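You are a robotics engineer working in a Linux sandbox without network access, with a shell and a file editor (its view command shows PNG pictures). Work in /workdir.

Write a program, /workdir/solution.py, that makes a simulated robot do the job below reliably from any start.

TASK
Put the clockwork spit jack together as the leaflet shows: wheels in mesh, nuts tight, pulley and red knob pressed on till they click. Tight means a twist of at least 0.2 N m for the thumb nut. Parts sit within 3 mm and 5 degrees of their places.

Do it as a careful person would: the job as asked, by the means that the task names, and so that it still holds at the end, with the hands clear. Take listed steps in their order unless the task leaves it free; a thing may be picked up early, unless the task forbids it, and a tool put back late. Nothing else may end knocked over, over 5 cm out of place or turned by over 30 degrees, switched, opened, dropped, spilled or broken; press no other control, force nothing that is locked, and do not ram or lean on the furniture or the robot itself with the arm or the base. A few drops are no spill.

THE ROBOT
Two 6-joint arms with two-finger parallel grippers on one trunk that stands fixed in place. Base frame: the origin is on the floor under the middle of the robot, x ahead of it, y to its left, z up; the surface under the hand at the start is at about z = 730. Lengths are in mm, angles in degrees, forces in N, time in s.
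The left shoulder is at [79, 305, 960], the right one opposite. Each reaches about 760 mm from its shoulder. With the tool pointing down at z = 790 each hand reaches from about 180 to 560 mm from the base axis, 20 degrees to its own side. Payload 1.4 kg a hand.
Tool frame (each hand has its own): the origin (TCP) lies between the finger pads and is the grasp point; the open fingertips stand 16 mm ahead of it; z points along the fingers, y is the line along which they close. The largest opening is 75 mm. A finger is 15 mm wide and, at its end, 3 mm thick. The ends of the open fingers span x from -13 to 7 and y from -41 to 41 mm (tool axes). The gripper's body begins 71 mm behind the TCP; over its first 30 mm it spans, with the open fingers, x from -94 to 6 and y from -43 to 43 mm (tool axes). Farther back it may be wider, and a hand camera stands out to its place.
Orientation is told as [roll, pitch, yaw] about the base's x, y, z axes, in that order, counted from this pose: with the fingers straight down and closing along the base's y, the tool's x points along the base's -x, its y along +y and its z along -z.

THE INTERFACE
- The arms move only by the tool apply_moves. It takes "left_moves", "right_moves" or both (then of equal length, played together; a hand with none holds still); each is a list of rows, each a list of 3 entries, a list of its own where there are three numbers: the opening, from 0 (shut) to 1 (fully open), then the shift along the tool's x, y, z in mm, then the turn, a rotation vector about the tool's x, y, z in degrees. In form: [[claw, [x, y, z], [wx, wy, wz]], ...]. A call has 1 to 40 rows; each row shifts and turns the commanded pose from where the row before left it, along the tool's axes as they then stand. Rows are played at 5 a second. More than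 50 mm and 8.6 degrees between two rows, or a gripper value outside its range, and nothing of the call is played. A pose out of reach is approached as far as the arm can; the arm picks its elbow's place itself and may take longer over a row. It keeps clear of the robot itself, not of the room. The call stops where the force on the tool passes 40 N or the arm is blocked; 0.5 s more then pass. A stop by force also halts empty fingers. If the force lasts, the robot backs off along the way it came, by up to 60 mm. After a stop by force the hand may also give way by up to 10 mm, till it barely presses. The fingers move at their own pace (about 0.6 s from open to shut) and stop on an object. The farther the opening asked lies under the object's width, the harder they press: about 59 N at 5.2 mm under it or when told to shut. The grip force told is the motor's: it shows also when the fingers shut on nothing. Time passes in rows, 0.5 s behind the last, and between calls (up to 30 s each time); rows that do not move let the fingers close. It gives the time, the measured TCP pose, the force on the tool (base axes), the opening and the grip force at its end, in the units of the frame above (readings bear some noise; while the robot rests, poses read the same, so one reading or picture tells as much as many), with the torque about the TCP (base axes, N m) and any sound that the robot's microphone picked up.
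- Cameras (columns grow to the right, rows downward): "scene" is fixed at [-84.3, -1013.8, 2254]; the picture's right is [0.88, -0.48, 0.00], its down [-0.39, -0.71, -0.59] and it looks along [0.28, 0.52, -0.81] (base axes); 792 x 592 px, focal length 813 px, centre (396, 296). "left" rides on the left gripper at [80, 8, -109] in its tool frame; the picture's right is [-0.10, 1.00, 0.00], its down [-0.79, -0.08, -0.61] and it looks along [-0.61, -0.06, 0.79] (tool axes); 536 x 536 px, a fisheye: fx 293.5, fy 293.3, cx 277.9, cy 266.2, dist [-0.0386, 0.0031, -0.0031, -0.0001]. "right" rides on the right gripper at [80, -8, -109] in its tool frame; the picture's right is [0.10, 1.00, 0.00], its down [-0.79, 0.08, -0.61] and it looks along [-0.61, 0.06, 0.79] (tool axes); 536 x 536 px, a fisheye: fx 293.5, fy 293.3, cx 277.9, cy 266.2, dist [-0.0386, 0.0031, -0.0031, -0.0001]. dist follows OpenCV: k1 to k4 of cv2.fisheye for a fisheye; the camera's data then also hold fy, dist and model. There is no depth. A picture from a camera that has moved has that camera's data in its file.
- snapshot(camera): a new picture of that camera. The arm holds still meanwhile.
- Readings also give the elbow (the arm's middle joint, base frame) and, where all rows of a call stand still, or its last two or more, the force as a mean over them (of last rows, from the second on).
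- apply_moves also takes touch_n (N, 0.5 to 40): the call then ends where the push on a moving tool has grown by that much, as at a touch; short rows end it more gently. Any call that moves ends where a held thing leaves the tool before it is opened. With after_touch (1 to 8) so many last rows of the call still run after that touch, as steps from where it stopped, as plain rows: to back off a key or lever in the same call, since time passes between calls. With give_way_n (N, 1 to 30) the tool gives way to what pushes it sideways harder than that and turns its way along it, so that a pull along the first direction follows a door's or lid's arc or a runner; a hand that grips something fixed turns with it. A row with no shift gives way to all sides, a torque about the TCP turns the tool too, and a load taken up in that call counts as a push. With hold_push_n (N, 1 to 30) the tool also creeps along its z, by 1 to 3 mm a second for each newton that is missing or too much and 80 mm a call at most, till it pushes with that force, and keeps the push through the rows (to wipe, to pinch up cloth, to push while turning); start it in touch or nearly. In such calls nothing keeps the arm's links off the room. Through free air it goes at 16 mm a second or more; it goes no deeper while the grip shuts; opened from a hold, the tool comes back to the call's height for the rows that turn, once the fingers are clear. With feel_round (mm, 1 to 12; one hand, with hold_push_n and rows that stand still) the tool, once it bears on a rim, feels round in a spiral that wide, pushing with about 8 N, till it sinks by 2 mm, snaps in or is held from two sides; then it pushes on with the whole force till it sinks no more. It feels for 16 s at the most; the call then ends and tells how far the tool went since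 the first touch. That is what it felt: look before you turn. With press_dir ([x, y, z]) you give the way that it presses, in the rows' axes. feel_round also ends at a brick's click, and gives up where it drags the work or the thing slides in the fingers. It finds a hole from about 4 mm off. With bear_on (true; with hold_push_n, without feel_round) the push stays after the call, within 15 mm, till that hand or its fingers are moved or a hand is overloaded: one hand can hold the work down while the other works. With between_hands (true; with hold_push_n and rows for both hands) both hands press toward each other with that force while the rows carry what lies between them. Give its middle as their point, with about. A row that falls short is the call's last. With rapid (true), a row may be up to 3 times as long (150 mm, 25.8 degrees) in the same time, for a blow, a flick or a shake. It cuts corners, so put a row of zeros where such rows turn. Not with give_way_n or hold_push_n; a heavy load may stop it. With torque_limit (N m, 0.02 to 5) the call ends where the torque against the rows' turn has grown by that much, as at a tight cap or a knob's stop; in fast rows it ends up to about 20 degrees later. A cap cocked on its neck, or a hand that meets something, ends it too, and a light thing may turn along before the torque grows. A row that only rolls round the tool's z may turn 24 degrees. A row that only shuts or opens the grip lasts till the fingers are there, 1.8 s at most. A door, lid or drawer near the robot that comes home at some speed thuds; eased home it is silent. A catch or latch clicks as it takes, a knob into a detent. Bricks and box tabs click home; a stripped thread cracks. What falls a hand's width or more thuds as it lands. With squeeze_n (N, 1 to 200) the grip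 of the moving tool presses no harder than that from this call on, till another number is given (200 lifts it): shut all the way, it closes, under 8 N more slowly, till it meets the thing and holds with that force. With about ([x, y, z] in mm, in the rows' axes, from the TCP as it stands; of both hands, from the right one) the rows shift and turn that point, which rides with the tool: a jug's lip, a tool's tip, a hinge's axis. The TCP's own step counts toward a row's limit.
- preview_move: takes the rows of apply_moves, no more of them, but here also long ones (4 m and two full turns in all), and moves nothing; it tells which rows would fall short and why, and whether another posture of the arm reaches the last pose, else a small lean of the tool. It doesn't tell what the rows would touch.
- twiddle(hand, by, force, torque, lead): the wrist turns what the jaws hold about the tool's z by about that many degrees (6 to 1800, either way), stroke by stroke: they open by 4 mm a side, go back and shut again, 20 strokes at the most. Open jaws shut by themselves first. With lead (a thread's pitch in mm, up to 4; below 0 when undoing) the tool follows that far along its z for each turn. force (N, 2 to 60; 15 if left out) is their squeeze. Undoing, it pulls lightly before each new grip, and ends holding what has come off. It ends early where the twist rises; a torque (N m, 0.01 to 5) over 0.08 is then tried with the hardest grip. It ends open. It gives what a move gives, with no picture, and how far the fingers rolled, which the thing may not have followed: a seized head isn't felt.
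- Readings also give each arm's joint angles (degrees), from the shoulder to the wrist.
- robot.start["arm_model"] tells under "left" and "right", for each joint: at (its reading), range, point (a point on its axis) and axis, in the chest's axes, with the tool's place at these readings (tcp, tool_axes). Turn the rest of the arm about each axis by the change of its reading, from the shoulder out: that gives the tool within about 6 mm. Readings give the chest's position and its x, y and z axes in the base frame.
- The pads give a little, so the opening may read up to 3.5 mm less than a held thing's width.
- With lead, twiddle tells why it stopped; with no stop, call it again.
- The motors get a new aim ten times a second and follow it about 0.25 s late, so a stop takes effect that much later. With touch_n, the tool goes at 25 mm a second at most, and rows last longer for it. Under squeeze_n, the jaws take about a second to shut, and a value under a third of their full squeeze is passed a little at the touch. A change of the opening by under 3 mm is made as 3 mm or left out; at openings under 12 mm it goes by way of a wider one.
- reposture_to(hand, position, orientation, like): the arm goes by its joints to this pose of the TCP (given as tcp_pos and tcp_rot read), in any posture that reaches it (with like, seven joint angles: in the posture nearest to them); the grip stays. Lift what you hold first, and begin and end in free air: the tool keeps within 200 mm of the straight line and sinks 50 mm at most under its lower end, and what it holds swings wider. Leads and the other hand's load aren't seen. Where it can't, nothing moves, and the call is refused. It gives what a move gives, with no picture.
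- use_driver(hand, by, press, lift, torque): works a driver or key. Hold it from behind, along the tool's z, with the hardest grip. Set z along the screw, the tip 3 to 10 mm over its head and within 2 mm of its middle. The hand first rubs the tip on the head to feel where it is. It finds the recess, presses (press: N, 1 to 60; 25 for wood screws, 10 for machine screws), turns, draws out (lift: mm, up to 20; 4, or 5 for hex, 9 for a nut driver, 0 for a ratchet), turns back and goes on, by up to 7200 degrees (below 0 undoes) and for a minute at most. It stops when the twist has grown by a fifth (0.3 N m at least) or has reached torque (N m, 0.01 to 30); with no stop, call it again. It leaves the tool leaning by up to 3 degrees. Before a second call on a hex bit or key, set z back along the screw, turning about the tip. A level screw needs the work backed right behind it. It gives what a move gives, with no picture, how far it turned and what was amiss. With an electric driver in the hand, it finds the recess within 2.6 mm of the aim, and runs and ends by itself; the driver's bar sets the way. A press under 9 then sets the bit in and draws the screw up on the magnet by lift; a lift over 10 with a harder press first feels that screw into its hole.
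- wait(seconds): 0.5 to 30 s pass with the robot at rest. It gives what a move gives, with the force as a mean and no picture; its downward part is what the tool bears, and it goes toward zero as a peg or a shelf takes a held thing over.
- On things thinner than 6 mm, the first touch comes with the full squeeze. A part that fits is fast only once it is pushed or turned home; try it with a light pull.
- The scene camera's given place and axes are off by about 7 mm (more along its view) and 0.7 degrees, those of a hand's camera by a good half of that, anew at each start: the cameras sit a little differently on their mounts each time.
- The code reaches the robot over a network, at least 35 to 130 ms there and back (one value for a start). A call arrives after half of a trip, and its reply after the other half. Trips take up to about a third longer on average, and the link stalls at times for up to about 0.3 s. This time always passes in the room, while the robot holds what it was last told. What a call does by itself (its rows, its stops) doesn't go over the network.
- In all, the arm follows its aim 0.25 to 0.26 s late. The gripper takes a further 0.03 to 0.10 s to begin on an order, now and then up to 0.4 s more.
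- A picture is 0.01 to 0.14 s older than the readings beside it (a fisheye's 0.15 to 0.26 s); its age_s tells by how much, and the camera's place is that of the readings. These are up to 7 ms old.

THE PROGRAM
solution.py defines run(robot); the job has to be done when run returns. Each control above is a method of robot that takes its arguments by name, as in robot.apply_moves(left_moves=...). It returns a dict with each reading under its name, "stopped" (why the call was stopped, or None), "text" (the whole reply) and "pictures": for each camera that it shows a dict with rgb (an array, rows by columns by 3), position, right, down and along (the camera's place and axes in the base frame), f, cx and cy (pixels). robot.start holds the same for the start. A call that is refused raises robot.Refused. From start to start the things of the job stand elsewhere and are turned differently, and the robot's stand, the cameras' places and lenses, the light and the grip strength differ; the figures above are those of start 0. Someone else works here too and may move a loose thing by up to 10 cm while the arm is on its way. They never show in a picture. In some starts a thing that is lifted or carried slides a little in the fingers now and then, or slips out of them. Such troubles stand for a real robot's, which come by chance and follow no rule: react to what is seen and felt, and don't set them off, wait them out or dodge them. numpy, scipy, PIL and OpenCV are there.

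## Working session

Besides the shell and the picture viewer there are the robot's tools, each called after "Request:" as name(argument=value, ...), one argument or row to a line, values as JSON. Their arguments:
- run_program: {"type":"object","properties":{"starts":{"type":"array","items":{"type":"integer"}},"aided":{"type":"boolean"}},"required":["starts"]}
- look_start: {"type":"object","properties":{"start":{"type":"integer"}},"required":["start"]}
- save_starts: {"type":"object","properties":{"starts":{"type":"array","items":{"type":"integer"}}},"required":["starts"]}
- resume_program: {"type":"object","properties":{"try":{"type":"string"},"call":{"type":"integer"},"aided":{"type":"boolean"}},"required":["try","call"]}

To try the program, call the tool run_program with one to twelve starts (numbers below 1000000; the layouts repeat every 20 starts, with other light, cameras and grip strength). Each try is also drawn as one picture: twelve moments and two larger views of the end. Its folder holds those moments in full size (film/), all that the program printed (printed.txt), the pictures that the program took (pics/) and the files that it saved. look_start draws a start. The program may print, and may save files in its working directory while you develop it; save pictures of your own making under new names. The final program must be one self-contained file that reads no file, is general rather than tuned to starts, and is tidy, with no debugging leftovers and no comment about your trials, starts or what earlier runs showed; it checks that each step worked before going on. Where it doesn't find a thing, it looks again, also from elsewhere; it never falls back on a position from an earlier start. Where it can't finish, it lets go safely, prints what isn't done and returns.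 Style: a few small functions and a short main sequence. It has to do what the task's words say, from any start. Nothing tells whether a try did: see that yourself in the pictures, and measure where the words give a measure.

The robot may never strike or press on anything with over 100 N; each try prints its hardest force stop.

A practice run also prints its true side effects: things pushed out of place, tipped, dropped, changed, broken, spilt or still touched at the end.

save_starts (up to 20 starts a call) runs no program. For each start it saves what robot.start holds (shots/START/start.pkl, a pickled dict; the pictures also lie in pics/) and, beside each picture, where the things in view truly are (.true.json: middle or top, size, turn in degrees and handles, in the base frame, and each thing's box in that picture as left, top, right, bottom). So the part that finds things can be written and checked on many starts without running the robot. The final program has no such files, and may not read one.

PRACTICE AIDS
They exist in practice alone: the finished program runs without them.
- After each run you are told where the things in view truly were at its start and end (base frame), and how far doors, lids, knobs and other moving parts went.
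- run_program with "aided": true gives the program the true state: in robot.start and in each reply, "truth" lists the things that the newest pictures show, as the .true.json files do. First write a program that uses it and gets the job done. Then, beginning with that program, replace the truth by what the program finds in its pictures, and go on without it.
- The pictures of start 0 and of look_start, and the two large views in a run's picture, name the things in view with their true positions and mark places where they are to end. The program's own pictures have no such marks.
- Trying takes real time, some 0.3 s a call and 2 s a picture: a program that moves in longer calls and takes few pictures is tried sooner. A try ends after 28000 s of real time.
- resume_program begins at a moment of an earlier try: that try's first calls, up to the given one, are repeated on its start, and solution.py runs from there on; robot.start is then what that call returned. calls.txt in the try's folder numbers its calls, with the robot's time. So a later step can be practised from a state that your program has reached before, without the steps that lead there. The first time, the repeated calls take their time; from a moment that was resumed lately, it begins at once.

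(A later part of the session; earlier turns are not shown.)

```bash
cd /workdir; cat build.py; cat src/05_head* src/10_geom* src/20_shapes*
```

```text
#!/usr/bin/env python3
"""build.py [test.py ...] : concatenates src (and tests) into solution.py; with no test, the debug lines are stripped"""
import glob,sys,re
parts=[open(f).read().strip('\n') for f in sorted(glob.glob('/workdir/src/*.py'))]
if len(sys.argv)==1: parts=['\n'.join(l for l in p.split('\n') if not re.match(r'\s*(say|snap)\(',l)) for p in parts]
parts+=[open(f).read() for f in sys.argv[1:]]
text='\n\n\n'.join(parts)+'\n'; compile(text,'solution.py','exec')
open('/workdir/solution.py','w').write(text)
"""Puts the clockwork spit jack together.

The hand cameras and the arms are calibrated on the jack's frame and the mat, and the parts are found by matching models of them to the
pictures. The frame is carried within reach of both hands. Then each part in the leaflet's order is taken up, measured in the fingers, felt
onto its peg, made fast and looked at. Lengths are in mm, angles in degrees, and poses are 4 x 4 matrices.
"""
from collections import namedtuple
from contextlib import suppress
from functools import cache, cached_property, lru_cache
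from itertools import product

import cv2
import numpy as np
from numpy.lib.stride_tricks import sliding_window_view
from scipy.spatial.transform import Rotation

# ---------------------------------------------------------------- geometry

UP = np.array([0.0, 0.0, 1.0])


def unit(v):
    return v / np.maximum(np.linalg.norm(v, axis=-1, keepdims=True), 1e-12)


def turn(axis, degrees=1.0):
    """Rotation matrix for the rotation vector axis * degrees."""
    return cv2.Rodrigues(np.radians(np.asarray(axis, float) * degrees))[0]


def turn_of(R):
    """Rotation vector of a matrix, in degrees."""
    return Rotation.from_matrix(R[:3, :3]).as_rotvec(degrees=True)


def pose(p=(0, 0, 0), R=None):
    T = np.eye(4)
    T[:3, 3] = p
    if R is not None:
        T[:3, :3] = R
    return T


def inverse(T):
    return np.linalg.inv(T)


def carry(T, points):
    return np.asarray(points, float) @ T[:3, :3].T + T[:3, 3]


def nudged(T, step, about=None):
    """T shifted by step[:3] (mm) and turned by step[3:] (degrees) about a point, all in outer axes."""
    about = T[:3, 3] if about is None else about
    R = turn(step[3:])
    return pose(about + step[:3] + R @ (T[:3, 3] - about), R @ T[:3, :3])


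def gap(A, B):
    """The step that takes pose B to pose A."""
    return np.r_[A[:3, 3] - B[:3, 3], turn_of(A[:3, :3] @ B[:3, :3].T)]


def swing(a, b):
    """The least rotation that takes direction a to direction b."""
    axis = np.cross(a, b)
    angle = np.degrees(np.arctan2(np.linalg.norm(axis), a @ b))
    return turn(unit(axis if np.linalg.norm(axis) > 1e-9 else np.cross(a, [0.6, 0.8, 0.0])), angle)


def angle_between(a, b):
    return np.degrees(np.arccos(np.clip(unit(a) @ unit(b), -1, 1)))


def heading(v):
    return np.degrees(np.arctan2(v[1], v[0]))


def wrap(angle, period=360.0):
    return (angle + period / 2) % period - period / 2


def swivel(axis, degrees, vectors):
    """Each vector turned about one unit axis by its own angle."""
    angle, vectors = np.radians(degrees)[..., None], np.asarray(vectors, float)
    along = (vectors @ axis)[..., None] * axis
    return along + (vectors - along) * np.cos(angle) + np.cross(axis, vectors) * np.sin(angle)


def angle_about(axis, a, b):
    """The angles about a unit axis that take the vectors a toward the vectors b."""
    return np.degrees(np.arctan2(np.cross(a, b) @ axis, (a * b).sum(-1) - (a @ axis) * (b @ axis)))


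def raised(T, height):
    return pose([0, 0, height]) @ T


def level(T, height):
    return pose([*T[:2, 3], height], turn(UP, heading(T[:3, 0])))


def upright(T, within):
    return angle_between(T[:3, 2], UP) < within


def lever(offset):
    """Takes a step about one point to the same step about a point that lies off it by offset."""
    A = np.eye(6)
    A[:3, 3:] = np.radians(np.cross(np.eye(3), offset)).T
    return A


def carry_all(poses, points):
    return points @ poses[:, :3, :3].transpose(0, 2, 1) + poses[:, None, :3, 3]
# ---------------------------------------------------------------- shapes of things

Piece = namedtuple("Piece", "edges sharp solids patches")    # an edge: its ends and the normals of both its faces


class Shape:
    """A rigid thing: edges that a camera may see, convex solids that hide what lies behind them, and a skin."""

    def __init__(self, *pieces):
        self.edges, self.sharp = np.concatenate([p.edges for p in pieces]), np.concatenate([p.sharp for p in pieces])
        self.patches, solids = [q for p in pieces for q in p.patches], [s for p in pieces for s in p.solids]
        self.planes = np.concatenate([planes for planes, _ in solids])
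        self.first = np.cumsum([0] + [len(planes) for planes, _ in solids[:-1]])
        self.stuff = np.array([stuff for _, stuff in solids])
        self.corners = self.edges[:, 0]
        self.middle, self.half = (self.corners.min(0) + self.corners.max(0)) / 2, np.ptp(self.corners, axis=0) / 2
        self.radius = np.linalg.norm(self.corners - self.middle, axis=1).max()

    def placed(self, T):
        """The thing as a piece of a larger one."""
        edges = self.edges @ T[:3, :3].T + np.outer([1, 1, 0, 0], T[:3, 3])
        solids = zip(np.split(self.planes * [1, 1, 1, -1] @ inverse(T) * [1, 1, 1, -1], self.first[1:]), self.stuff)
        return Piece(edges, self.sharp, list(solids), carry(T, self.patches))

    def distance(self, points):
        """About how far points in the thing's own axes lie outside it."""
        heights = self.planes[:, :3].astype(np.float32) @ points.T.astype(np.float32) - self.planes[:, 3:].astype(np.float32)
        return np.maximum(np.maximum.reduceat(heights, self.first).min(0), (np.abs(points - self.middle) - self.half).max(1))

    @cache
    def skin(self, spacing):
        """Points all over the surface, about so far apart."""
        def between(a, b):
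            return np.linspace(a, b, int(np.linalg.norm(b - a, axis=-1).max() / spacing) + 2)

        points = np.concatenate([self.corners, *[between(*between(*patch).transpose(1, 0, 2)).reshape(-1, 3) for patch in self.patches]])
        return points[np.unique(np.round(points / spacing) @ [1, 2e3, 4e6], return_index=True)[1]].astype(np.float32)

    def outline(self, T, eye, spacing):
        """Points and directions along the edges that face the eye, about one to each spacing."""
        a, b, n1, n2 = self.edges.transpose(1, 0, 2)
        look = carry(inverse(T), eye) - a
        one, two = (look * n1).sum(1) > 0, (look * n2).sum(1) > 0
        shown = (one != two) | (self.sharp & one)
        a, step = a[shown], (b - a)[shown]
        ends = np.cumsum(np.linalg.norm(np.cross(step, unit(look[shown])), axis=1))
        at = np.arange(spacing / 2, ends[-1], spacing)
        i = np.searchsorted(ends, at)
        share = 1 - (ends[i] - at) / np.diff(np.r_[0, ends])[i]
        return carry(T, a[i] + step[i] * share[:, None]), unit(step[i]) @ T[:3, :3].T

    def cast(self, T, eye, rays):
        """How far each ray from the eye goes till it meets the thing (inf if never), and the stuff it meets."""
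        eye, rays = carry(inverse(T), eye), rays @ T[:3, :3]
        depth, stuff = np.full(len(rays), np.inf), np.full(len(rays), -1)
        near = np.linalg.norm(np.cross(rays, self.middle - eye), axis=1) < self.radius
        if near.any():
            rate = (self.planes[:, :3] @ rays[near].T).astype(np.float32) + np.float32(1e-9)
            reach = (self.planes[:, 3] - self.planes[:, :3] @ eye).astype(np.float32)[:, None] / rate
            enter = np.maximum.reduceat(np.where(rate < 0, reach, 0), self.first)
            leave = np.minimum.reduceat(np.where(rate > 0, reach, np.inf), self.first)
            enter[enter >= leave] = np.inf
            depth[near] = enter.min(0)
            stuff[near] = np.where(np.isfinite(depth[near]), self.stuff[enter.argmin(0)], -1)
        return depth, stuff


def stack(rings, stuff, solid=True):
    """A piece whose skin runs through rings of points, from below to above, each counter-clockwise."""
    rings = np.asarray(rings, float)
    beside = np.roll(rings, -1, 1)
    sides = unit(np.cross(beside[1:] - rings[:-1], rings[1:] - beside[:-1]))
    lids = [unit(np.cross(r, np.roll(r, -1, 0)).sum(0)) for r in rings]
    faces = np.concatenate([[np.tile(-lids[0], (rings.shape[1], 1))], sides, [np.tile(lids[-1], (rings.shape[1], 1))]])
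    edges = np.concatenate([np.stack([rings, beside, faces[:-1], faces[1:]], 2).reshape(-1, 4, 3),
                            np.stack([rings[:-1], rings[1:], np.roll(sides, 1, 1), sides], 2).reshape(-1, 4, 3)])
    solids = []
    for k in range(len(sides) if solid else 0):
        if (rings[k + 1].mean(0) - rings[k].mean(0)) @ lids[k] > 0.05:
            normals = np.vstack([sides[k], -lids[k], lids[k + 1]])
            solids.append((np.c_[normals, (rings[k:k + 2].reshape(-1, 3) @ normals.T).max(0)], stuff))
    closed = np.concatenate([0 * rings[:1] + rings[0].mean(0), rings, 0 * rings[:1] + rings[-1].mean(0)])
    pairs = np.stack([closed, np.roll(closed, -1, 1)], 2)
    return Piece(edges, (edges[:, 2] * edges[:, 3]).sum(1) < 0.6, solids, np.stack([pairs[:-1], pairs[1:]], 2).reshape(-1, 2, 2, 3))


def lathe(profile, stuff, at=(0, 0), sides=20, solid=True):
    """A round piece about an upright axis; the profile lists radius, height, radius, height and so on."""
    angles = (np.arange(sides) + 0.5) * 2 * np.pi / sides
    circle = np.c_[np.cos(angles), np.sin(angles), 0 * angles] / np.cos(np.pi / sides) ** 0.7
    return stack([circle * r + [*at, z] for r, z in np.reshape(profile, (-1, 2))], stuff, solid)


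def slab(polygon, low, high, stuff):
    return stack([[[x, y, z] for x, y in polygon] for z in (low, high)], stuff)


def block(x0, x1, y0, y1, low, high, stuff):
    return slab([(x0, y0), (x1, y0), (x1, y1), (x0, y1)], low, high, stuff)


def hole(radius, z, at=(0, 0), facing=1, sides=20):
    """The rim of a bore in a face that looks up (facing 1) or down (-1)."""
    edges = lathe([radius, z, radius, z + 1], 0, at, sides=sides).edges[:sides]
    edges[:, 2:] = facing * UP
    return Piece(edges, np.ones(sides, bool), [], [])


def rounded(piece):
    """A piece whose creases don't show."""
    return piece._replace(sharp=piece.sharp & False)


def unseen(piece):
    """A piece that takes up room, but whose edges are too ragged to look for."""
    return rounded(piece)._replace(edges=piece.edges * [[1], [1], [0], [0]])


def ring(major, minor, T, stuff):
    """A ring about T's z axis."""
    section = [[major + minor * np.cos(a), 0, -minor * np.sin(a)] for a in np.arange(8) * np.pi / 4]
    return rounded(stack([carry(T @ pose(R=turn(UP, angle)), section) for angle in range(0, 361, 24)], stuff))
```

```bash
cd /workdir; cat src/25* src/27* src/30*
```

```text
# ---------------------------------------------------------------- the jack, the mat and the hand

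BRASS, STEEL, BLACK, BLUE, COPPER, BRONZE, BEECH, RED, MAT, WOOD, FINGER, PEG = range(12)    # stuffs
TABLE_TOP, MAT_TOP = 730.0, 742.0
TABLE_HALF = np.array([355, 590])    # how far the table goes from the mat's middle
PLATE = 13.0    # height of the frame's plate top over its feet
STUDS = [(-88.0, 40.0), (-88.0, -40.0), (90.0, 0.0)]
ARBOR, PINS = (-52.9, 0.0), [(-12.8, 9.0), (18.3, -6.9), (46.9, 5.0)]

FRAME = Shape(rounded(block(-107.1, 107.3, -57.4, 57.2, 7.6, 12.4, BLACK)), block(-25.3, 49.6, -51.8, -38.3, 12.4, 12.7, BRASS),
              *[lathe([2.7, 12.4, 2.7, 84.5, 1.3, 86.2], STEEL, at, sides=12) for at in STUDS],
              *[lathe([3, 12.4, 3, 57.7, 1.6, 60.1], STEEL, at, sides=12) for at in PINS],
              lathe([4, 12.4, 4, 74.5], STEEL, ARBOR, sides=12), block(ARBOR[0] - 3, ARBOR[0] + 3, -3, 3, 74.5, 94.4, STEEL))
PEGS = [(-97.7, -267.1, 6), (-97.7, -208.5, 6), (-97.7, -151, 6), (-29.4, -321.6, 9.5), (-96.7, 159.7, 7), (-96.7, 217.7, 7), (-96.7, 279.9, 13),
        (-96.7, 335.4, 13), (-96.7, 390.5, 13), (-34.5, 418.6, 13), (-29.4, 354.7, 13), (-24.4, 272.2, 13), (-4.4, 180, 13)]
BLOCKS = (40.6, -324.3, 12)    # where the bridge lies on its two blocks
MAT_SHAPE = Shape(rounded(block(-124.2, 124.2, -440, 440, -10, -0.2, MAT)), *[unseen(block(12, 70, y - 6, y + 6, 0, 12, PEG)) for y in (-393, -236)],
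                  *[rounded(lathe([2.5, 0, 2.5, height - 1, 1.5, height], PEG, (x, y), sides=8)) for x, y, height in PEGS])
LEAFLET = Shape(stack([[[x, y, z] for x, y in [(front, -500), (300, -500), (300, 500), (front, 500)]] for front, z in ((160, 0), (250, 300))], MAT))
UNSEEN = Shape(block(250, 700, -700, 700, TABLE_TOP, 840, MAT))    # the room that things may take before they are found
PLATFORM = Shape(block(140, 164, -440, 440, 800, 895, BLACK))    # the front of the robot's own
DECK = PLATE + 56 + 4.9    # height of the bridge's top
PAWL_PIN, BELL_POST = (-80.1, -8.1), (44.5, 0.0)
ON_EDGE = turn([1, 0, 0], 90)


def wheel(inner, root, tip, low, high):
    return [lathe([root, low, root, high], BRASS, sides=28), hole(inner, high), unseen(lathe([tip, low + 1, tip, high - 1], BRASS, solid=False))]


def saw(tip, root, height):
    outline = [radius * turn(UP, 30 * k + lead)[:, 0] for k in range(12) for radius, lead in ((root, -1), (tip, 0))]
    return stack([np.add(outline, z * UP) for z in (0, height)], BLUE, solid=False)


BARREL = Shape(lathe([26.3, 0, 26.3, 18], BLACK, sides=28), lathe([29.4, 18, 29.4, 23.5], BRASS, sides=28), lathe([8, 23.5, 8, 55], STEEL),
               hole(4, 55), unseen(lathe([34, 19, 34, 23], BRASS, solid=False)))
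LARGE_WHEEL = Shape(lathe([6.3, 0, 6.3, 27], STEEL), unseen(lathe([10.5, 18, 10.5, 24], STEEL)), *wheel(19, 23.3, 28, 27, 31),
                    lathe([7.8, 31, 7.8, 55], BRASS), lathe([4.9, 55, 4.9, 69, 3.6, 71], STEEL))
SMALL_WHEEL = Shape(lathe([6.3, 0, 6.3, 34], STEEL), unseen(lathe([10.5, 26, 10.5, 32], STEEL)), *wheel(15, 19.3, 24, 34, 38),
                    lathe([7.8, 38, 7.8, 55], BRASS))
FLY = Shape(lathe([6.2, 0, 6.2, 43], STEEL), unseen(lathe([10.5, 33, 10.5, 40], STEEL)), lathe([6.2, 43, 6.2, 55], BRASS),
            block(6.2, 21.2, -0.9, 0.9, 43, 55, COPPER), block(-21.2, -6.2, -0.9, 0.9, 43, 55, COPPER))
PILLAR = Shape(lathe([7.9, 0, 7.9, 5, 6.3, 7, 6.3, 14, 7.6, 28, 6.3, 42, 6.3, 49, 7.9, 51, 7.9, 56], STEEL), hole(3.3, 56), hole(3.3, 0, facing=-1))
BRIDGE = Shape(block(-102, -72.1, -51.8, 51.8, 0, 4.9, BRASS), block(-72.1, 104.3, -18.4, 18.9, 0, 4.9, BRASS),
               *[hole(3.5, 4.9, at) for at in STUDS], hole(4.5, 4.9, ARBOR), hole(5.9, 4.9, PINS[0]),
               lathe([2.5, 4.9, 2.5, 16.5, 1.3, 18], STEEL, PAWL_PIN, sides=12), lathe([4.8, 4.9, 4.8, 26.2], STEEL, BELL_POST, sides=12),
               lathe([2.9, 26.2, 2.9, 43.5, 1.5, 45.2], STEEL, BELL_POST, sides=12))
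NUT = Shape(lathe([7.4, 0, 7.4, 4], BRASS), lathe([12.6, 4, 12.6, 15], BRASS), hole(3, 15), hole(3.8, 0, facing=-1))
RATCHET = Shape(saw(15.8, 13.2, 9), unseen(lathe([13, 0, 13, 9], BLUE)), hole(3.7, 9, sides=4), hole(3.7, 0, facing=-1, sides=4))
PAWL = Shape(lathe([6, 0, 6, 9], STEEL), slab([(4, -4), (22.3, -1.5), (22.3, 1.5), (4, 4)], 0, 9, STEEL), hole(2.9, 9), hole(2.9, 0, facing=-1))
KEY = Shape(lathe([6.2, 0, 6.2, 20, 4, 24], BLACK), *[ring(9, 2.3, pose([x, 0, 31.2], ON_EDGE), BLACK) for x in (-11.1, 11.1)])
PULLEY = Shape(lathe([15.1, 0, 15.1, 1.2, 10.5, 6.5, 15.1, 11.8, 15.1, 13], BEECH, sides=24), hole(5, 0, facing=-1))
BELL = Shape(lathe([24.7, 0, 24.2, 5, 22.7, 10, 19, 15, 12.5, 18.5, 7.9, 19.6], BRONZE, sides=28), lathe([7.9, 19.6, 7.9, 30.4], BRONZE), hole(3.1, 30.4))
KNOB = Shape(lathe([6.6, 0, 6.6, 12, 4.4, 14.8, 1.8, 15.7], RED), hole(3, 0, facing=-1))

# A finger from root to tip: height along the tool's z, far and near side (x), inner and outer face (y).
FINGER_RINGS = [(-63.7, -75, 8.5, 5.0, 23.6), (-51.2, -54.5, 9.2, 1.8, 21.7), (-12.6, -26, 8.0, 0.4, 6.7), (9, -8, 7.5, 0, 3.3),
                (16, -2.8, 6.8, 0, 2.5)]
PALM = Shape(block(-100, 12, -66, 66, -130, -61, FINGER))
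WRIST = Shape(block(-96, 9, -62, 62, -105, -61, FINGER), lathe([45, -260, 45, -105], FINGER, (-44, 0), sides=8),
              block(0, 70, -20, 20, -150, -115, FINGER), block(62, 106, -28, 28, -140, -95, FINGER))


@cache
def fingers(opening, margin=0.0):
    """Both fingers in the tool's axes, thicker by a margin on all sides."""
    return Shape(*[stack([[[x, side * (opening / 2 + y), z + margin * (z > 0)]
                           for x, y in [(far - margin, inner - margin), (near + margin, inner - margin),
                                        (near + margin, outer + margin), (far - margin, outer + margin)][::side]]
                          for z, far, near, inner, outer in FINGER_RINGS], FINGER) for side in (1, -1)])
# ---------------------------------------------------------------- the parts, and how they can be held

Grasp = namedtuple("Grasp", "T width flaw")    # the tool's pose in the part's axes, the width held, and what speaks against it
Hold = namedtuple("Hold", "low high width floor azimuths at flaw", defaults=(0, [0], (0, 0), 0))    # an upright band that the pads may take
PAD_POINTS = np.array([[2.0, 0, 13.5], [2, 0, 11], [0, 0, 7], [-1, 0, 2]])
FINGERS_DOWN = np.diag([-1.0, 1.0, -1.0])
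ROUND = range(0, 360, 10)


def leaning(azimuth, pitch):
    """The tool's axes with the fingers pointing so far off straight down, toward the azimuth."""
    return turn(UP, azimuth) @ turn([0, 1, 0], -pitch) @ FINGERS_DOWN


class Kind:
    """A sort of part. Spins are the turns about its axis that change nothing, and flip is such a turn end for end."""

    def __init__(self, name, shape, weight, holds, spins=ROUND, flip=None, lean=0):
        self.name, self.shape, self.weight, self.holds, self.flip = name, shape, weight, holds, flip
        self.lean = lean    # degrees off upright from which it still drops on its foot
        self.spins = np.array([pose(R=turn(UP, angle)) for angle in spins])
        self.twins = self.spins if flip is None else np.concatenate([self.spins, flip @ self.spins])

    def nearest(self, T, like):
        """T at the spin and flip that come nearest to another pose."""
        T = T if self.flip is None or T[:3, 2] @ like[:3, 2] > 0 else T @ self.flip
        M = inverse(T) @ like
        angle, period = np.degrees(np.arctan2(M[1, 0] - M[0, 1], M[0, 0] + M[1, 1])), 360 / len(self.spins)
        return T @ pose(R=turn(UP, angle if len(self.spins) == len(ROUND) else round(angle / period) * period))

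    def apart(self, A, B):
        """How far two poses lie apart, in millimetres and degrees."""
        A = self.nearest(A, B)
        return np.linalg.norm(carry(A, self.shape.middle) - carry(B, self.shape.middle)), np.linalg.norm(gap(A, B)[3:])

    @cached_property
    def grasps(self):
        found, tip = [], fingers(0).corners[fingers(0).corners[:, 2] > 0]
        skin = self.shape.skin(2.5 if self.weight < 3 else 5.0)
        for (rank, hold), pitch, pad in product(enumerate(self.holds), range(-140, 141, 10) if self.weight < 3 else range(-20, 61, 10), PAD_POINTS):
            R, middle = leaning(0, pitch), (hold.low + hold.high) / 2
            clear = max(middle, hold.floor + 2 - ((tip - pad) @ R[2]).min())    # a height at which the fingertips keep off the floor
            for height in {clear, middle} if abs(pitch) > 40 and clear > middle + 2 else {clear}:
                line = pad + np.outer(np.arange(hold.low, hold.high, 0.5) - height, R[2])
                contact = 0.5 * (fingers(0).distance(line + [0, 1, 0]) < 0).sum()
                for azimuth in hold.azimuths if contact >= 4 else []:
                    T = pose([*hold.at, height], leaning(azimuth, pitch)) @ pose(-pad)
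                    points = carry(inverse(T), skin)
                    if fingers(round(hold.width) + 5).distance(points).min() > 1 and WRIST.distance(points).min() > 5:
                        found.append(Grasp(T, hold.width, hold.flaw + 0.3 * rank + 6 / contact + pad[2] / 20 + 1.5 * (pad[2] > 12)))
        return found


OVER = turn([1, 0, 0], 180)
frame = Kind("frame", FRAME, 12.3, [Hold(28, 58, 6, 22, ROUND[::2], PINS[0])], [0])
barrel = Kind("spring barrel", BARREL, 2.0, [Hold(34, 55, 16, 26)], lean=15)
large_wheel = Kind("large wheel", LARGE_WHEEL, 1.0, [Hold(37, 55, 15.6, 33), Hold(55, 69, 9.8, 55)])
small_wheel = Kind("small wheel", SMALL_WHEEL, 0.7, [Hold(38, 55, 15.6, 39), Hold(8, 24, 12.6)])
fly = Kind("fly", FLY, 0.5, [Hold(43, 55, 12.4, 43.5, (0, 180)), Hold(43, 55, 42.4, 0, (90, 270)), Hold(8, 30, 12.4, 0, ROUND[::2])], (0, 180))
pillar = Kind("pillar", PILLAR, 0.5, [Hold(28, 56, 15.6), Hold(49, 56, 15.8), Hold(22, 34, 15.2)], flip=pose([0, 0, 56], OVER))
bridge = Kind("bridge", BRIDGE, 3.0, [Hold(0, 4.9, 37.3, -12, (0, 180), (-22, 0.2)), Hold(4.9, 26.2, 9.6, 5, (80, 90, 100, 260, 270, 280), BELL_POST, 3)], [0])
nut = Kind("thumb nut", NUT, 0.4, [Hold(4, 15, 25.2, 1)], lean=15)
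ratchet = Kind("ratchet", RATCHET, 0.3, [Hold(0, 9, 31.6, 0, (0, 30, 60))], range(0, 360, 90), lean=30)
pawl = Kind("pawl", PAWL, 0.1, [Hold(0, 9, 12, 0, (0, 180, 20, 200, -20, 160, 40, 220)), Hold(0, 9, 28.3, 0, (90, 270), (8.1, 0), 2)], [0], lean=15)
key = Kind("key", KEY, 0.3, [Hold(25, 38, 4.6, 25, (0, 180)), Hold(0, 20, 12.4, 0, (0, 90, 180, 270)), Hold(26, 36, 44.8, 0, (90, 270))], (0, 180))
pulley = Kind("pulley", PULLEY, 0.1, [Hold(0, 13, 30.2)], lean=30)
bell = Kind("bell", BELL, 0.8, [Hold(19.6, 30.4, 15.8, 19.5), Hold(0, 8, 49)], lean=30)
knob = Kind("red knob", KNOB, 0.05, [Hold(0, 12, 13.2)], lean=15)

# A part's place in the frame's axes. Lead is how far it goes down from its peg's tip, sink how much of that it goes unforced,
# and catch how far off the tip it still slips over it.
Seat = namedtuple("Seat", "kind at height lead sink catch yaws", defaults=[7, 1.7, (0,)])
SEATS = [Seat(barrel, ARBOR, PLATE, 81.5), Seat(large_wheel, PINS[0], PLATE, 46), Seat(small_wheel, PINS[1], PLATE, 46),
         Seat(fly, PINS[2], PLATE, 46, yaws=range(0, 180, 15)), *[Seat(pillar, at, PLATE, 72.2) for at in STUDS],
         Seat(bridge, (0, 0), DECK - 4.9, 25), *[Seat(nut, at, DECK, 11.3, 5) for at in STUDS],
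         Seat(ratchet, ARBOR, DECK, 21, catch=1.0), Seat(pawl, PAWL_PIN, DECK, 13, yaws=(-25,)), Seat(key, ARBOR, DECK + 9, 12, catch=0.8),
         Seat(pulley, PINS[0], DECK + 1.5, 8.5, 6.5), Seat(bell, BELL_POST, DECK + 4, 19), Seat(knob, BELL_POST, DECK + 34, 5.8, 4.5)]
# ---------------------------------------------------------------- pictures

LENS_CIRCLE, BORDER = 300, 4    # pixels: the radius of what the lens covers, and a margin along its rim


class View:
    """A fisheye picture with the pose T of its camera; masks are the things that ride with the camera."""

    def __init__(self, picture):
        self.rgb, self.dist = picture["rgb"], picture["dist"]
        self.focal, self.centre = np.array([picture["f"], picture["fy"]]), np.array([picture["cx"], picture["cy"]])
        axes = np.array([picture["right"], picture["down"], picture["along"]]).T
        self.T = pose(picture["position"], Rotation.from_matrix(axes).as_matrix())
        self.arm, self.q, self.width, self.masks = None, None, None, []

    @property
    @lru_cache(14)
    def slopes(self):
        return slopes_of(self.rgb)

    def tints(self):
        """Redness, yellowness, brightness and grain at each pixel, all as logarithms."""
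        red, green, blue = cv2.split(np.log(cv2.GaussianBlur(self.rgb.astype(np.float32), (0, 0), 0.8) + 8))
        grain = cv2.GaussianBlur(np.log(np.sqrt(np.linalg.norm(self.slopes, axis=2)) + 1), (0, 0), 1.5)
        return np.dstack([red - green - 0.38 * (green - blue), green - blue, (red + green + blue) / 3, grain])

    @property
    def eye(self):
        return self.T[:3, 3]

    def stretch(self, angle):
        return np.polyval([*self.dist[::-1], 1], angle * angle)

    def project(self, points):
        v = (points - self.eye) @ self.T[:3, :3]
        side = np.maximum(np.hypot(v[..., 0], v[..., 1]), 1e-9)
        angle = np.minimum(np.arctan2(side, v[..., 2]), 1.5)
        return v[..., :2] * (angle * self.stretch(angle) / side)[..., None] * self.focal + self.centre

    def rays(self, pixels):
        flat = (pixels - self.centre) / self.focal
        angle = bent = np.maximum(np.linalg.norm(flat, axis=-1, keepdims=True), 1e-9)
        for _ in range(5):
            angle = bent / self.stretch(angle)
        return np.concatenate([flat * np.sin(angle) / bent, np.cos(angle)], -1) @ self.T[:3, :3].T

    def inside(self, pixels):
        ok = ((pixels > BORDER) & (pixels < np.array(self.rgb.shape[1::-1]) - BORDER)).all(-1)
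        return ok & (np.linalg.norm(pixels - self.centre, axis=-1) < LENS_CIRCLE - BORDER)

    def sees(self, points, blockers=()):
        """Which points are in the picture and not behind one of the blockers, which are (shape, pose) pairs."""
        ok = self.inside(self.project(points))
        far = np.linalg.norm(points - self.eye, axis=1)
        rays = (points - self.eye) / far[:, None]
        for shape, T in [(s, self.T @ M) for s, M in self.masks] + list(blockers):
            ok[ok] = shape.cast(T, self.eye, rays[ok])[0] > far[ok] - 0.8
        return ok

    def trace(self, shape, T, blockers=(), spacing=3.0):
        """Points on the visible edges of a thing, their pixels, the normals there, and the pixels moved per mm."""
        size = np.linalg.norm(carry(T, shape.middle) - self.eye) / self.focal[0]
        points, along = shape.outline(T, self.eye, spacing * size)
        ok = self.sees(points, [(shape, T), *blockers])
        points, along = points[ok], along[ok]
        pixels = self.project(points)
        rates = self.project(points + 0.01 * np.eye(3)[:, None]) * 100 - pixels * 100
        normals = unit(np.einsum("kni,nk->ni", rates, along))[:, ::-1] * [1, -1]
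        return points, pixels, normals, np.einsum("kni,ni->nk", rates, normals)

    def edges_near(self, pixels, normals, reach):
        """Along each normal: the offsets in pixels of like-turned edges, and how clear they are (0 to 1)."""
        steps = np.arange(-reach - 1, reach + 2.0)
        slopes = sample(self.slopes, pixels[:, None] + normals[:, None] * steps[:, None])
        twice = np.c_[normals[:, 0] ** 2 - normals[:, 1] ** 2, 2 * normals[:, 0] * normals[:, 1]]
        across = np.sqrt(np.maximum(2 * np.einsum("nsi,ni->ns", slopes, twice) - np.linalg.norm(slopes, axis=2), 0))
        before, here, after = across[:, :-2], across[:, 1:-1], across[:, 2:]
        peak = (here > before) & (here >= after)
        shift = 0.5 * (before - after) / np.minimum(before + after - 2 * here, -1e-6)
        return steps[1:-1] + np.where(peak, shift, 0), np.where(peak, here ** 2 / (here ** 2 + 4.0 ** 2), 0)

    def pull(self, shape, T, blockers, blur):
        """Normal equations for the step that lays a thing's edges on the picture's, and how many found one."""
        points, pixels, normals, rates = self.trace(shape, T, blockers)
        if len(points) < 4:
            return np.zeros((6, 6)), np.zeros(6), 0.0, 0
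        offsets, clear = self.edges_near(pixels, normals, int(3 * blur + 1))
        odds = clear * np.exp(-0.5 * (offsets / blur) ** 2)
        weight = odds.sum(1) / (odds.sum(1) + 0.25)
        miss = (odds * offsets).sum(1) / (odds.sum(1) + 1e-9)
        J = np.c_[rates, np.radians(np.cross(points - T[:3, 3], rates))]
        scaled = J.T * weight / (2 * blur) ** 2
        return scaled @ J, scaled @ miss, odds.max(1).sum(), len(points)


def slopes_of(rgb):
    """Squared colour slope at each pixel, as a vector at twice the slope's angle."""
    soft = cv2.GaussianBlur(rgb.astype(np.float32), (0, 0), 0.6)
    gx, gy = (cv2.Scharr(soft, -1, *way, scale=1 / 32) for way in ((1, 0), (0, 1)))
    return np.dstack([(gx * gx - gy * gy).mean(2), 2 * (gx * gy).mean(2)])


def sample(image, pixels):
    return cv2.remap(image, pixels.astype(np.float32), None, cv2.INTER_LINEAR, borderMode=cv2.BORDER_REPLICATE)
```

```bash
cd /workdir; cat src/40* src/50* src/55*
```

```text
# ---------------------------------------------------------------- the arms

JOINTS = [0, 1, 3, 4, 5, 6]
FRICTION = np.array([0.32, 0.42, 0.45, 0.37, 0.35, 0.36])   # degrees that a joint trails its command
REACH_FRICTION = np.array([0, 0.0013, 0, 0, 0, 0])          # and more for each millimetre that the hand reaches out
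PLAY = np.array([0.2, 0.05, 0.0, 0.0, 0.06, 0.03])          # degrees that a link trails its motor
SAG = np.array([0.0, 0.055, 0.06, 0.35, 0.45, 0.0])         # degrees that a joint gives to each N m
STIFFNESS = np.radians([80, 80, 80, 10, 10, 10])            # N m for each degree that a joint is off its command
STRETCH = 22    # degrees that the elbow stays bent
TRUNK = nudged(np.eye(4), np.array([0, 0, 0, 0, -0.66, 0]), 960 * UP)    # the trunk leans back a little, which no reading tells


class Stuck(Exception):
    """A step that cannot be done as things stand."""


class Slipped(Stuck):
    """A part has left the fingers."""


class Arm:
    """One arm, steered by true poses: fault holds its joint offsets and its camera's place on the mount."""

    def __init__(self, robot, side):
        self.robot, self.side = robot, side
        model, chest = robot.start["arm_model"][side], robot.start["chest position"]
        self.zero, self.limits = np.array(model["at"])[JOINTS], np.array(model["range"])[JOINTS]
        self.pivots, self.axes = carry(TRUNK, np.add(model["point"], chest))[JOINTS], unit(model["axis"] @ TRUNK[:3, :3].T)[JOINTS]
        self.tip = TRUNK @ pose(np.add(model["tcp"], chest), Rotation.from_matrix(np.transpose(model["tool_axes"])).as_matrix())
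        self.base = self.pivots[0]
        self.fault, self.slack, self.q, self.claw = np.zeros(12), np.zeros(6), self.zero, 1.0
        self.thing, self.held, self.push = None, None, 0.0    # what the hand holds, its pose in the tool's axes, and a push on it
        self.wish, self.shunned = None, []    # wish is the tool's pose that a step is after; those that failed are shunned
        self.note(robot.start)
        self.slack, self.lead, self.bias, self.aim = np.zeros(6), np.zeros(6), np.zeros(6), self.q
        self.lens = inverse(self.chain(self.q)[0]) @ TRUNK @ View(robot.start["pictures"][side]).T
        self.mount_seen, self.white = None, None    # what the fingers tell of the camera's place, and the mat's tints in its pictures

    @property
    def joints(self):
        return self.q + self.slack

    @property
    def part(self):
        """The pose of what the hand holds."""
        return self.tool() @ self.held

    @property
    def load(self):
        return self.thing and (self.thing.shape, self.held)

    def chain(self, q):
        """The tool's pose at these joint angles, with each joint's axis and a point on it."""
        R, shift, axes, pivots = np.eye(3), np.zeros(3), np.zeros((6, 3)), np.zeros((6, 3))
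        for i, angle in enumerate(np.radians(q - self.zero)):
            axes[i], pivots[i] = R @ self.axes[i], R @ self.pivots[i] + shift
            R = R @ cv2.Rodrigues(self.axes[i] * angle)[0]
            shift = pivots[i] - R @ self.pivots[i]
        return pose(shift, R) @ self.tip, axes, pivots

    def rates(self, q, point=None):
        """The tool's pose, and how a point riding with it shifts and turns for a degree of each joint."""
        T, axes, pivots = self.chain(q)
        return T, np.vstack([np.radians(np.cross(axes, (T[:3, 3] if point is None else point) - pivots)).T, axes.T])

    def bend(self, q):
        """How much farther the joints truly stand than they read."""
        T, axes, pivots = self.chain(q)
        middles = np.vstack([pivots[:1], (pivots[1:-1] + pivots[2:]) / 2, [carry(T, [-40, 0, -90])]])
        weights = np.triu(np.tile([0, 1.4, 1.0, 0.45, 0.4, 0.7], (6, 1))) * 9.81e-3
        arms = weights @ middles - weights.sum(1)[:, None] * pivots
        return self.fault[:6] + SAG * (axes[:, 1] * arms[:, 0] - axes[:, 0] * arms[:, 1])

    def tool(self, q=None):
        """The tool's true pose, now or at other readings."""
        q = self.joints if q is None else q
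        return self.chain(q + self.bend(q))[0]

    def camera(self):
        """The camera's true pose in the tool's axes."""
        return nudged(self.lens, self.fault[6:])

    def joints_for(self, poses):
        """The joint angles at which the chain ends in each of the poses."""
        (e1, n, _, _, e5, e6), (p1, p2, p3, p4, p5, p6) = self.axes, self.pivots
        wrist, M = p6 + e6 * ((p5 - p6) @ e6), poses @ inverse(self.tip)
        goal = M[:, :3, :3] @ wrist + M[:, :3, 3]
        yaw = angle_about(e1, wrist - p1, goal - p1)
        goal, ahead, aside = (swivel(e1, -yaw, v) for v in (goal - p1, M[:, :3, :3] @ e6, M[:, :3, :3] @ e5))
        pitch = angle_about(n, e5, np.cross(n, ahead) * np.sign(np.cross(n, e6) @ e5))
        lean = angle_about(e5, e6, swivel(n, -pitch, ahead))
        roll = angle_about(e6, e5, swivel(e5, -lean, swivel(n, -pitch, aside)))
        upper, fore, span = (v - (v @ n)[..., None] * n for v in (p3 - p2, p4 - p3, goal + p1 - p2 - swivel(n, pitch, wrist - p4)))
        cosine = ((span ** 2).sum(1) - upper @ upper - fore @ fore) / (2 * np.linalg.norm(upper) * np.linalg.norm(fore))
        elbow = np.degrees(np.arccos(np.clip(cosine, -1, 1))) * np.sign(angle_about(n, upper, fore)) - angle_about(n, upper, fore)
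        shoulder = angle_about(n, upper + swivel(n, elbow, fore), span)
        return wrap(self.zero + np.c_[yaw, shoulder, elbow, pitch - shoulder - elbow, lean, roll])

    def ease(self, poses):
        """By how many degrees the joints keep off their limits at each of these true poses; the wrist bends less on a stretched arm."""
        true = self.joints_for(poses)
        read = true - self.fault[:6] - SAG * [0, 5, 3, 1, 0, 0]
        return np.c_[np.minimum(true, read) - self.limits[:, 0] - [0, 0, STRETCH, 0, 0, 0], self.limits[:, 1] - np.maximum(true, read),
                     64 + 0.45 * true[:, 2] - true[:, 3]].min(1)

    def solve(self, T):
        """The readings at which the tool truly stands at T."""
        if self.ease(T[None])[0] < -2:
            raise Stuck("a pose is out of reach")
        q = self.joints_for(T[None])[0]
        here, J = self.rates(q)
        q = q + np.linalg.solve(J.T @ J + 0.01 * np.eye(6), J.T @ gap(T, here))
        return q - self.bend(q)

    def note(self, reply):
        """Takes in the readings of a reply."""
        if self.thing:
            self.thing.clicked |= "snap" in reply["text"] or "click" in reply["text"]
        read = TRUNK @ pose(reply[self.side + "_tcp_pos"],
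                            Rotation.from_euler("xyz", reply[self.side + "_tcp_rot"], degrees=True).as_matrix() @ FINGERS_DOWN)
        rough = np.array(reply[self.side + "_joint angles"])[JOINTS]
        here, J = self.rates(rough)
        self.shift_to(rough + np.linalg.solve(J.T @ J + np.eye(6), J.T @ gap(read, here)))
        self.width = reply[self.side + "_gripper_width"]
        self.force, self.torque = (np.array(reply[self.side + name]) for name in ("_wrist_force", "_torque"))

    def shift_to(self, q):
        self.slack = np.clip(self.slack - (q - self.q), -PLAY, PLAY)
        self.q = q

    def anchor(self):
        """Gives the command anew as a whole pose, since rows are steps from the last one and any stop of either arm shifts that."""
        T = inverse(TRUNK) @ self.chain(self.aim)[0]
        orientation = Rotation.from_matrix(T[:3, :3] @ FINGERS_DOWN).as_euler("xyz", degrees=True)
        with suppress(self.robot.Refused):
            self.note(self.robot.reposture_to(hand=self.side, position=T[:3, 3].tolist(), orientation=orientation.tolist(),
                                              like=np.insert(self.q, 2, 0).tolist()))

    def play(self, aims, claw=None, **options):
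        """Commands these joint angles one after the other; gives why the arm stopped, if it did."""
        self.claw = self.claw if claw is None else claw
        rows, last = [], self.chain(self.aim)[0]
        for T in (self.chain(q)[0] for q in aims):
            step = gap(T, last)
            count = int(max(np.linalg.norm(step[:3]) / 48, np.linalg.norm(step[3:]) / 8.2)) + 1
            for _ in range(count):
                rows.append([self.claw, *((step.reshape(2, 3) / count) @ last[:3, :3]).tolist()])
                last = nudged(last, step / count)
        self.aim = aims[-1]
        for first in range(0, len(rows), 40):
            reply = self.robot.apply_moves(**{self.side + "_moves": rows[first:first + 40]}, **options)
            self.note(reply)
            if reply["stopped"] or "out of reach" in reply["text"]:
                self.aim, self.lead = self.q + self.effort(self.q) * (self.width > 1.2), np.zeros(6)
                self.anchor()
                break
        if self.thing and self.width < 1.2:
            raise Slipped(f"the {self.thing.kind.name} has slipped out of the fingers")
        return reply["stopped"]

    def effort(self, q):
        """How far the command has to lie beyond the joints for the hand to bear its load and push it down."""
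        if not self.thing:
            return 0
        T, axes, pivots = self.chain(q)
        middle, foot = carry(T @ self.held, [self.thing.shape.middle, np.zeros(3)])
        return np.cross(axes, self.thing.kind.weight * (middle - pivots) - self.push * (foot - pivots))[:, 2] / 1000 / STIFFNESS

    def follow(self, path, claw=None, free=False, **options):
        """Leads the links along a path of joint angles, each command ahead by the joint's friction; in free air it learns from the miss."""
        here, lead, aims = self.joints, self.lead, []
        friction = FRICTION + PLAY + REACH_FRICTION * np.linalg.norm(self.chain(path[-1])[0][:2, 3] - self.base[:2])
        for q in path:
            way = np.clip((q - here) / 0.08, -1, 1)
            lead = lead * (1 - np.abs(way)) + way * friction
            aims.append(q + lead + self.bias + self.effort(q))
            here = q
        self.lead, stopped = lead, self.play(aims, claw, **options)
        if free and not stopped and np.linalg.norm(gap(self.tool(), self.tool(here))[:3]) < 15:
            self.bias = np.clip(self.bias + 0.4 * (here - self.joints), -1.5, 1.5)
        return stopped

    def line(self, T, step=30.0, start=None):
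        """Joint angles along the straight way to T."""
        here = self.tool() if start is None else start
        way = gap(T, here)
        count = int(max(np.linalg.norm(way[:3]), 5 * np.linalg.norm(way[3:])) / step) + 1
        return [self.solve(nudged(here, way * k / count)) for k in range(1, count + 1)]

    def move(self, T, step, **options):
        return self.follow(self.line(T, step), **options)

    def settle(self, T, within=0.5, about=np.zeros(3), tries=4):
        """Repeats the command till a point of the tool rests near its place; gives what is still missing."""
        for k in range(tries + 1):
            miss = carry(T, about) - carry(self.tool(), about)
            if k == tries or np.linalg.norm(miss * [1, 1, 0.5]) < within:
                return miss
            if self.follow([self.solve(T)] * 2, free=True):
                raise Stuck("the hand has met something")

    def relax(self):
        """Stops pushing on whatever the hand touches."""
        self.push, self.lead = 0.0, np.zeros(6)
        self.follow([self.joints])

    def grip(self, opening, **options):
        """Sets the fingers' opening (mm) with the arm at rest."""
        self.play([self.aim], float(np.clip(opening / 75, 0, 1)), **options)

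    def look(self):
        return self.own(View(self.robot.snapshot(camera=self.side)["pictures"][self.side]), self.joints, self.width)

    def own(self, view, q, width):
        """Places a view that this arm took at the given readings."""
        view.arm, view.q, view.width, view.T = self, q, width, self.tool(q) @ self.camera()
        view.masks = [(shape, inverse(self.camera())) for shape in (PALM, fingers(round(width), 0.7))]
        return view
# ---------------------------------------------------------------- fitting

def fit(shape, guess, views, spread, blurs=(4, 3, 2, 1.5, 1, 1, 0.7), blockers=()):
    """Lays a thing's edges on those in the views, from a guess that is good to spread (mm and degrees, or an information matrix).

    Gives the pose, the share of its edges that were found, and the information on the pose."""
    T, trust = guess, np.diag(1 / np.square(spread)) if np.ndim(spread) == 1 else spread
    for blur in blurs:
        H, g, found, count = (sum(x) for x in zip(*[v.pull(shape, T, blockers, blur) for v in views]))
        T = nudged(T, np.linalg.solve(H + trust, g + trust @ gap(guess, T)))
    return T, found / max(count, 20), H


def trust_about(T, about, spread):
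    """The information on a pose T whose doubts are given at another pose, in the axes of that one."""
    A = np.kron(np.eye(2), about[:3, :3].T) @ lever(about[:3, 3] - T[:3, 3])
    return A.T / np.square(spread) @ A


def top_view(view, low, high, z, size):
    """The picture as it lies on a level plane, with x along rows and y along columns; and the plane's points."""
    grid = np.stack(np.meshgrid(np.arange(low[0], high[0], size), np.arange(low[1], high[1], size), [z], indexing="ij"), -1)[:, :, 0]
    return sample(view.rgb, view.project(grid)), grid
# ---------------------------------------------------------------- calibration

FAULT_SPREAD = np.array([1.0, 0.8, 0.8, 2.5, 2.0, 2.5, 3.0, 3.0, 4.5, 0.45, 0.45, 0.45])
WOBBLE = np.array([0.5, 0.5, 0.5, 0.08, 0.08, 0.08])    # of a calibrated camera's pose
Sighting = namedtuple("Sighting", "view thing seen information")    # seen is the thing's pose in the camera's axes


def find_mount(arm, views):
    """Finds the camera's place on its mount from the fingers, which the views show at several openings."""
    trust, best = np.diag(FAULT_SPREAD[6:] ** -2), (0, None, None)
    for offset in [np.zeros(3), *np.eye(3) * 5, *np.eye(3) * -5]:
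        T = pose(offset)
        for blur in (4, 3, 2, 1.5, 1, 0.7):
            pulls = []
            for view in views:
                view.T, view.masks = arm.lens, []
                pulls.append(view.pull(fingers(round(view.width)), T, [(PALM, T)], blur))
            H, g, found, _ = (sum(x) for x in zip(*pulls))
            A = lever(arm.lens[:3, 3])
            T = nudged(T, np.linalg.solve(H / 4 + A.T @ trust @ A, g / 4 - A.T @ trust @ A @ gap(T, np.eye(4))))
        best = max(best, (found, gap(inverse(T) @ arm.lens, arm.lens), np.linalg.inv(A).T @ H @ np.linalg.inv(A) / 4), key=lambda b: b[0])
    arm.fault[6:], arm.mount_seen = best[1], best[1:]


def find_frame(view):
    """The frame's pose from its black plate, with no guess to start from; and how well it fits."""
    picture, grid = top_view(view, (150, -520), (860, 520), MAT_TOP + PLATE, 3.0)
    shown = view.sees(grid.reshape(-1, 3)).reshape(grid.shape[:2])
    dark = (picture.max(2) < 0.42 * np.percentile(picture.max(2)[shown], 85)) & shown
    dark = cv2.morphologyEx(dark.astype(np.uint8), cv2.MORPH_CLOSE, np.ones((3, 3)))
    dark = cv2.morphologyEx(dark, cv2.MORPH_OPEN, cv2.getStructuringElement(cv2.MORPH_ELLIPSE, (7, 7)))
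    best = (None, 0.0, None)
    for contour in cv2.findContours(dark, cv2.RETR_EXTERNAL, cv2.CHAIN_APPROX_SIMPLE)[0]:
        box = cv2.boxPoints(cv2.minAreaRect(contour))[:, ::-1] * 3.0 + grid[0, 0, :2]
        short, long = sorted(np.diff(box[:3], axis=0), key=np.linalg.norm)
        if 170 < np.linalg.norm(long) < 270 and 85 < np.linalg.norm(short) < 155:
            for yaw in heading(long) + np.array([0, 180]):
                guess = pose([*box.mean(0), MAT_TOP], turn(UP, yaw))
                tried = fit(FRAME, guess, [view], np.array([20, 20, 20, 4, 4, 6]), (6, 5, 4, 3, 3, 2, 2, 1.5, 1, 1, 0.7))
                best = max(best, tried, key=lambda b: b[1])
    return best


def calibrate(arms, sightings):
    """Finds each arm's fault, and where the sighted things stand; they are taken to be level."""
    things, size = list(dict.fromkeys(s.thing for s in sightings)), len(FAULT_SPREAD)
    for step_number in range(6):
        H = np.diag(np.r_[np.tile(FAULT_SPREAD ** -2, len(arms)), np.full(3 * len(things), 0.01)])
        g, misses = -H @ np.r_[np.concatenate([arm.fault for arm in arms]), np.zeros(3 * len(things))], []
        for k, arm in enumerate(arms):
            camera = slice(size * k + 6, size * k + 12)
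            H[camera, camera] += arm.mount_seen[1]
            g[camera] += arm.mount_seen[1] @ (arm.mount_seen[0] - arm.fault[6:12])
        for view, thing, seen, information in sightings:
            arm, k = view.arm, size * arms.index(view.arm)
            arm.own(view, view.q, view.width)
            A, J = lever(thing.T[:3, 3] - view.eye), np.zeros((6, len(g)))
            tool, J[:, k:k + 6] = arm.rates(view.q + arm.bend(view.q), thing.T[:3, 3])
            J[:, k + 6:k + 12] = A @ np.kron(np.eye(2), tool[:3, :3])
            J[[0, 1, 5], size * len(arms) + 3 * things.index(thing) + np.arange(3)] = -1
            weight = np.linalg.inv(np.linalg.inv(information + 1e-4 * np.eye(6)) + A * WOBBLE ** 2 @ A.T)
            miss = gap(thing.T, view.T @ seen)
            misses.append(miss @ weight @ miss)
            weight /= 1 + misses[-1] / max(15, 2 * np.median(misses)) if step_number else 1
            H, g = H + J.T @ weight @ J, g + J.T @ weight @ miss
        steps = np.split(np.linalg.solve(H, g), [size * len(arms)])
        for arm, step in zip(arms, steps[0].reshape(-1, size)):
            arm.fault = arm.fault + step
        for thing, (x, y, yaw) in zip(things, steps[1].reshape(-1, 3)):
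            thing.T = nudged(thing.T, np.array([x, y, 0, 0, 0, yaw]))


def sightings_of(thing, views, blockers=()):
    """Where each of the views that show a thing well has it."""
    fits = [(view, *fit(thing.shape, thing.T, [view], np.array([3, 3, 3, 1, 1, 1]), (3, 2, 1.5, 1, 0.7, 0.7), blockers)) for view in views]
    return [Sighting(view, thing, inverse(view.T) @ T, information) for view, T, score, information in fits if score > 0.4]


def find_mat(views, near):
    """The mat's pose from its pale top; its middle lies near the given point."""
    votes = 0
    for view in views:
        picture, grid = top_view(view, (250, -700), (850, 700), MAT_TOP, 5.0)
        shown = view.sees(grid.reshape(-1, 3)).reshape(grid.shape[:2])
        paleness = picture[..., 2] / (picture[..., 0] + 20.0)
        wood, pale = np.percentile(paleness[shown], [25, 85])
        votes = votes + shown * np.sign(paleness - (wood + pale) / 2) * (picture.max(2) > 70)
    inner, outer = (cv2.boxFilter(np.sign(votes), -1, size, normalize=False) for size in ((177, 49), (183, 55)))
    T = pose(grid.reshape(-1, 3)[np.where(np.linalg.norm(grid - near, axis=2) < 150, 4 * inner - 3 * outer, -np.inf).argmax()])
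    return fit(MAT_SHAPE, T, views, np.array([10, 10, 0.01, 0.01, 0.01, 2]), (8, 6, 5, 4, 3, 2, 2, 1.5))


def steadied(view, mat):
    """The view, placed as the mat and its pegs have it."""
    T = fit(mat.shape, mat.T, [view], trust_about(mat.T, view.T, 1.5 * WOBBLE), (4, 3, 2, 1.5, 1))[0]
    view.T = mat.T @ inverse(T) @ view.T
    return view
```

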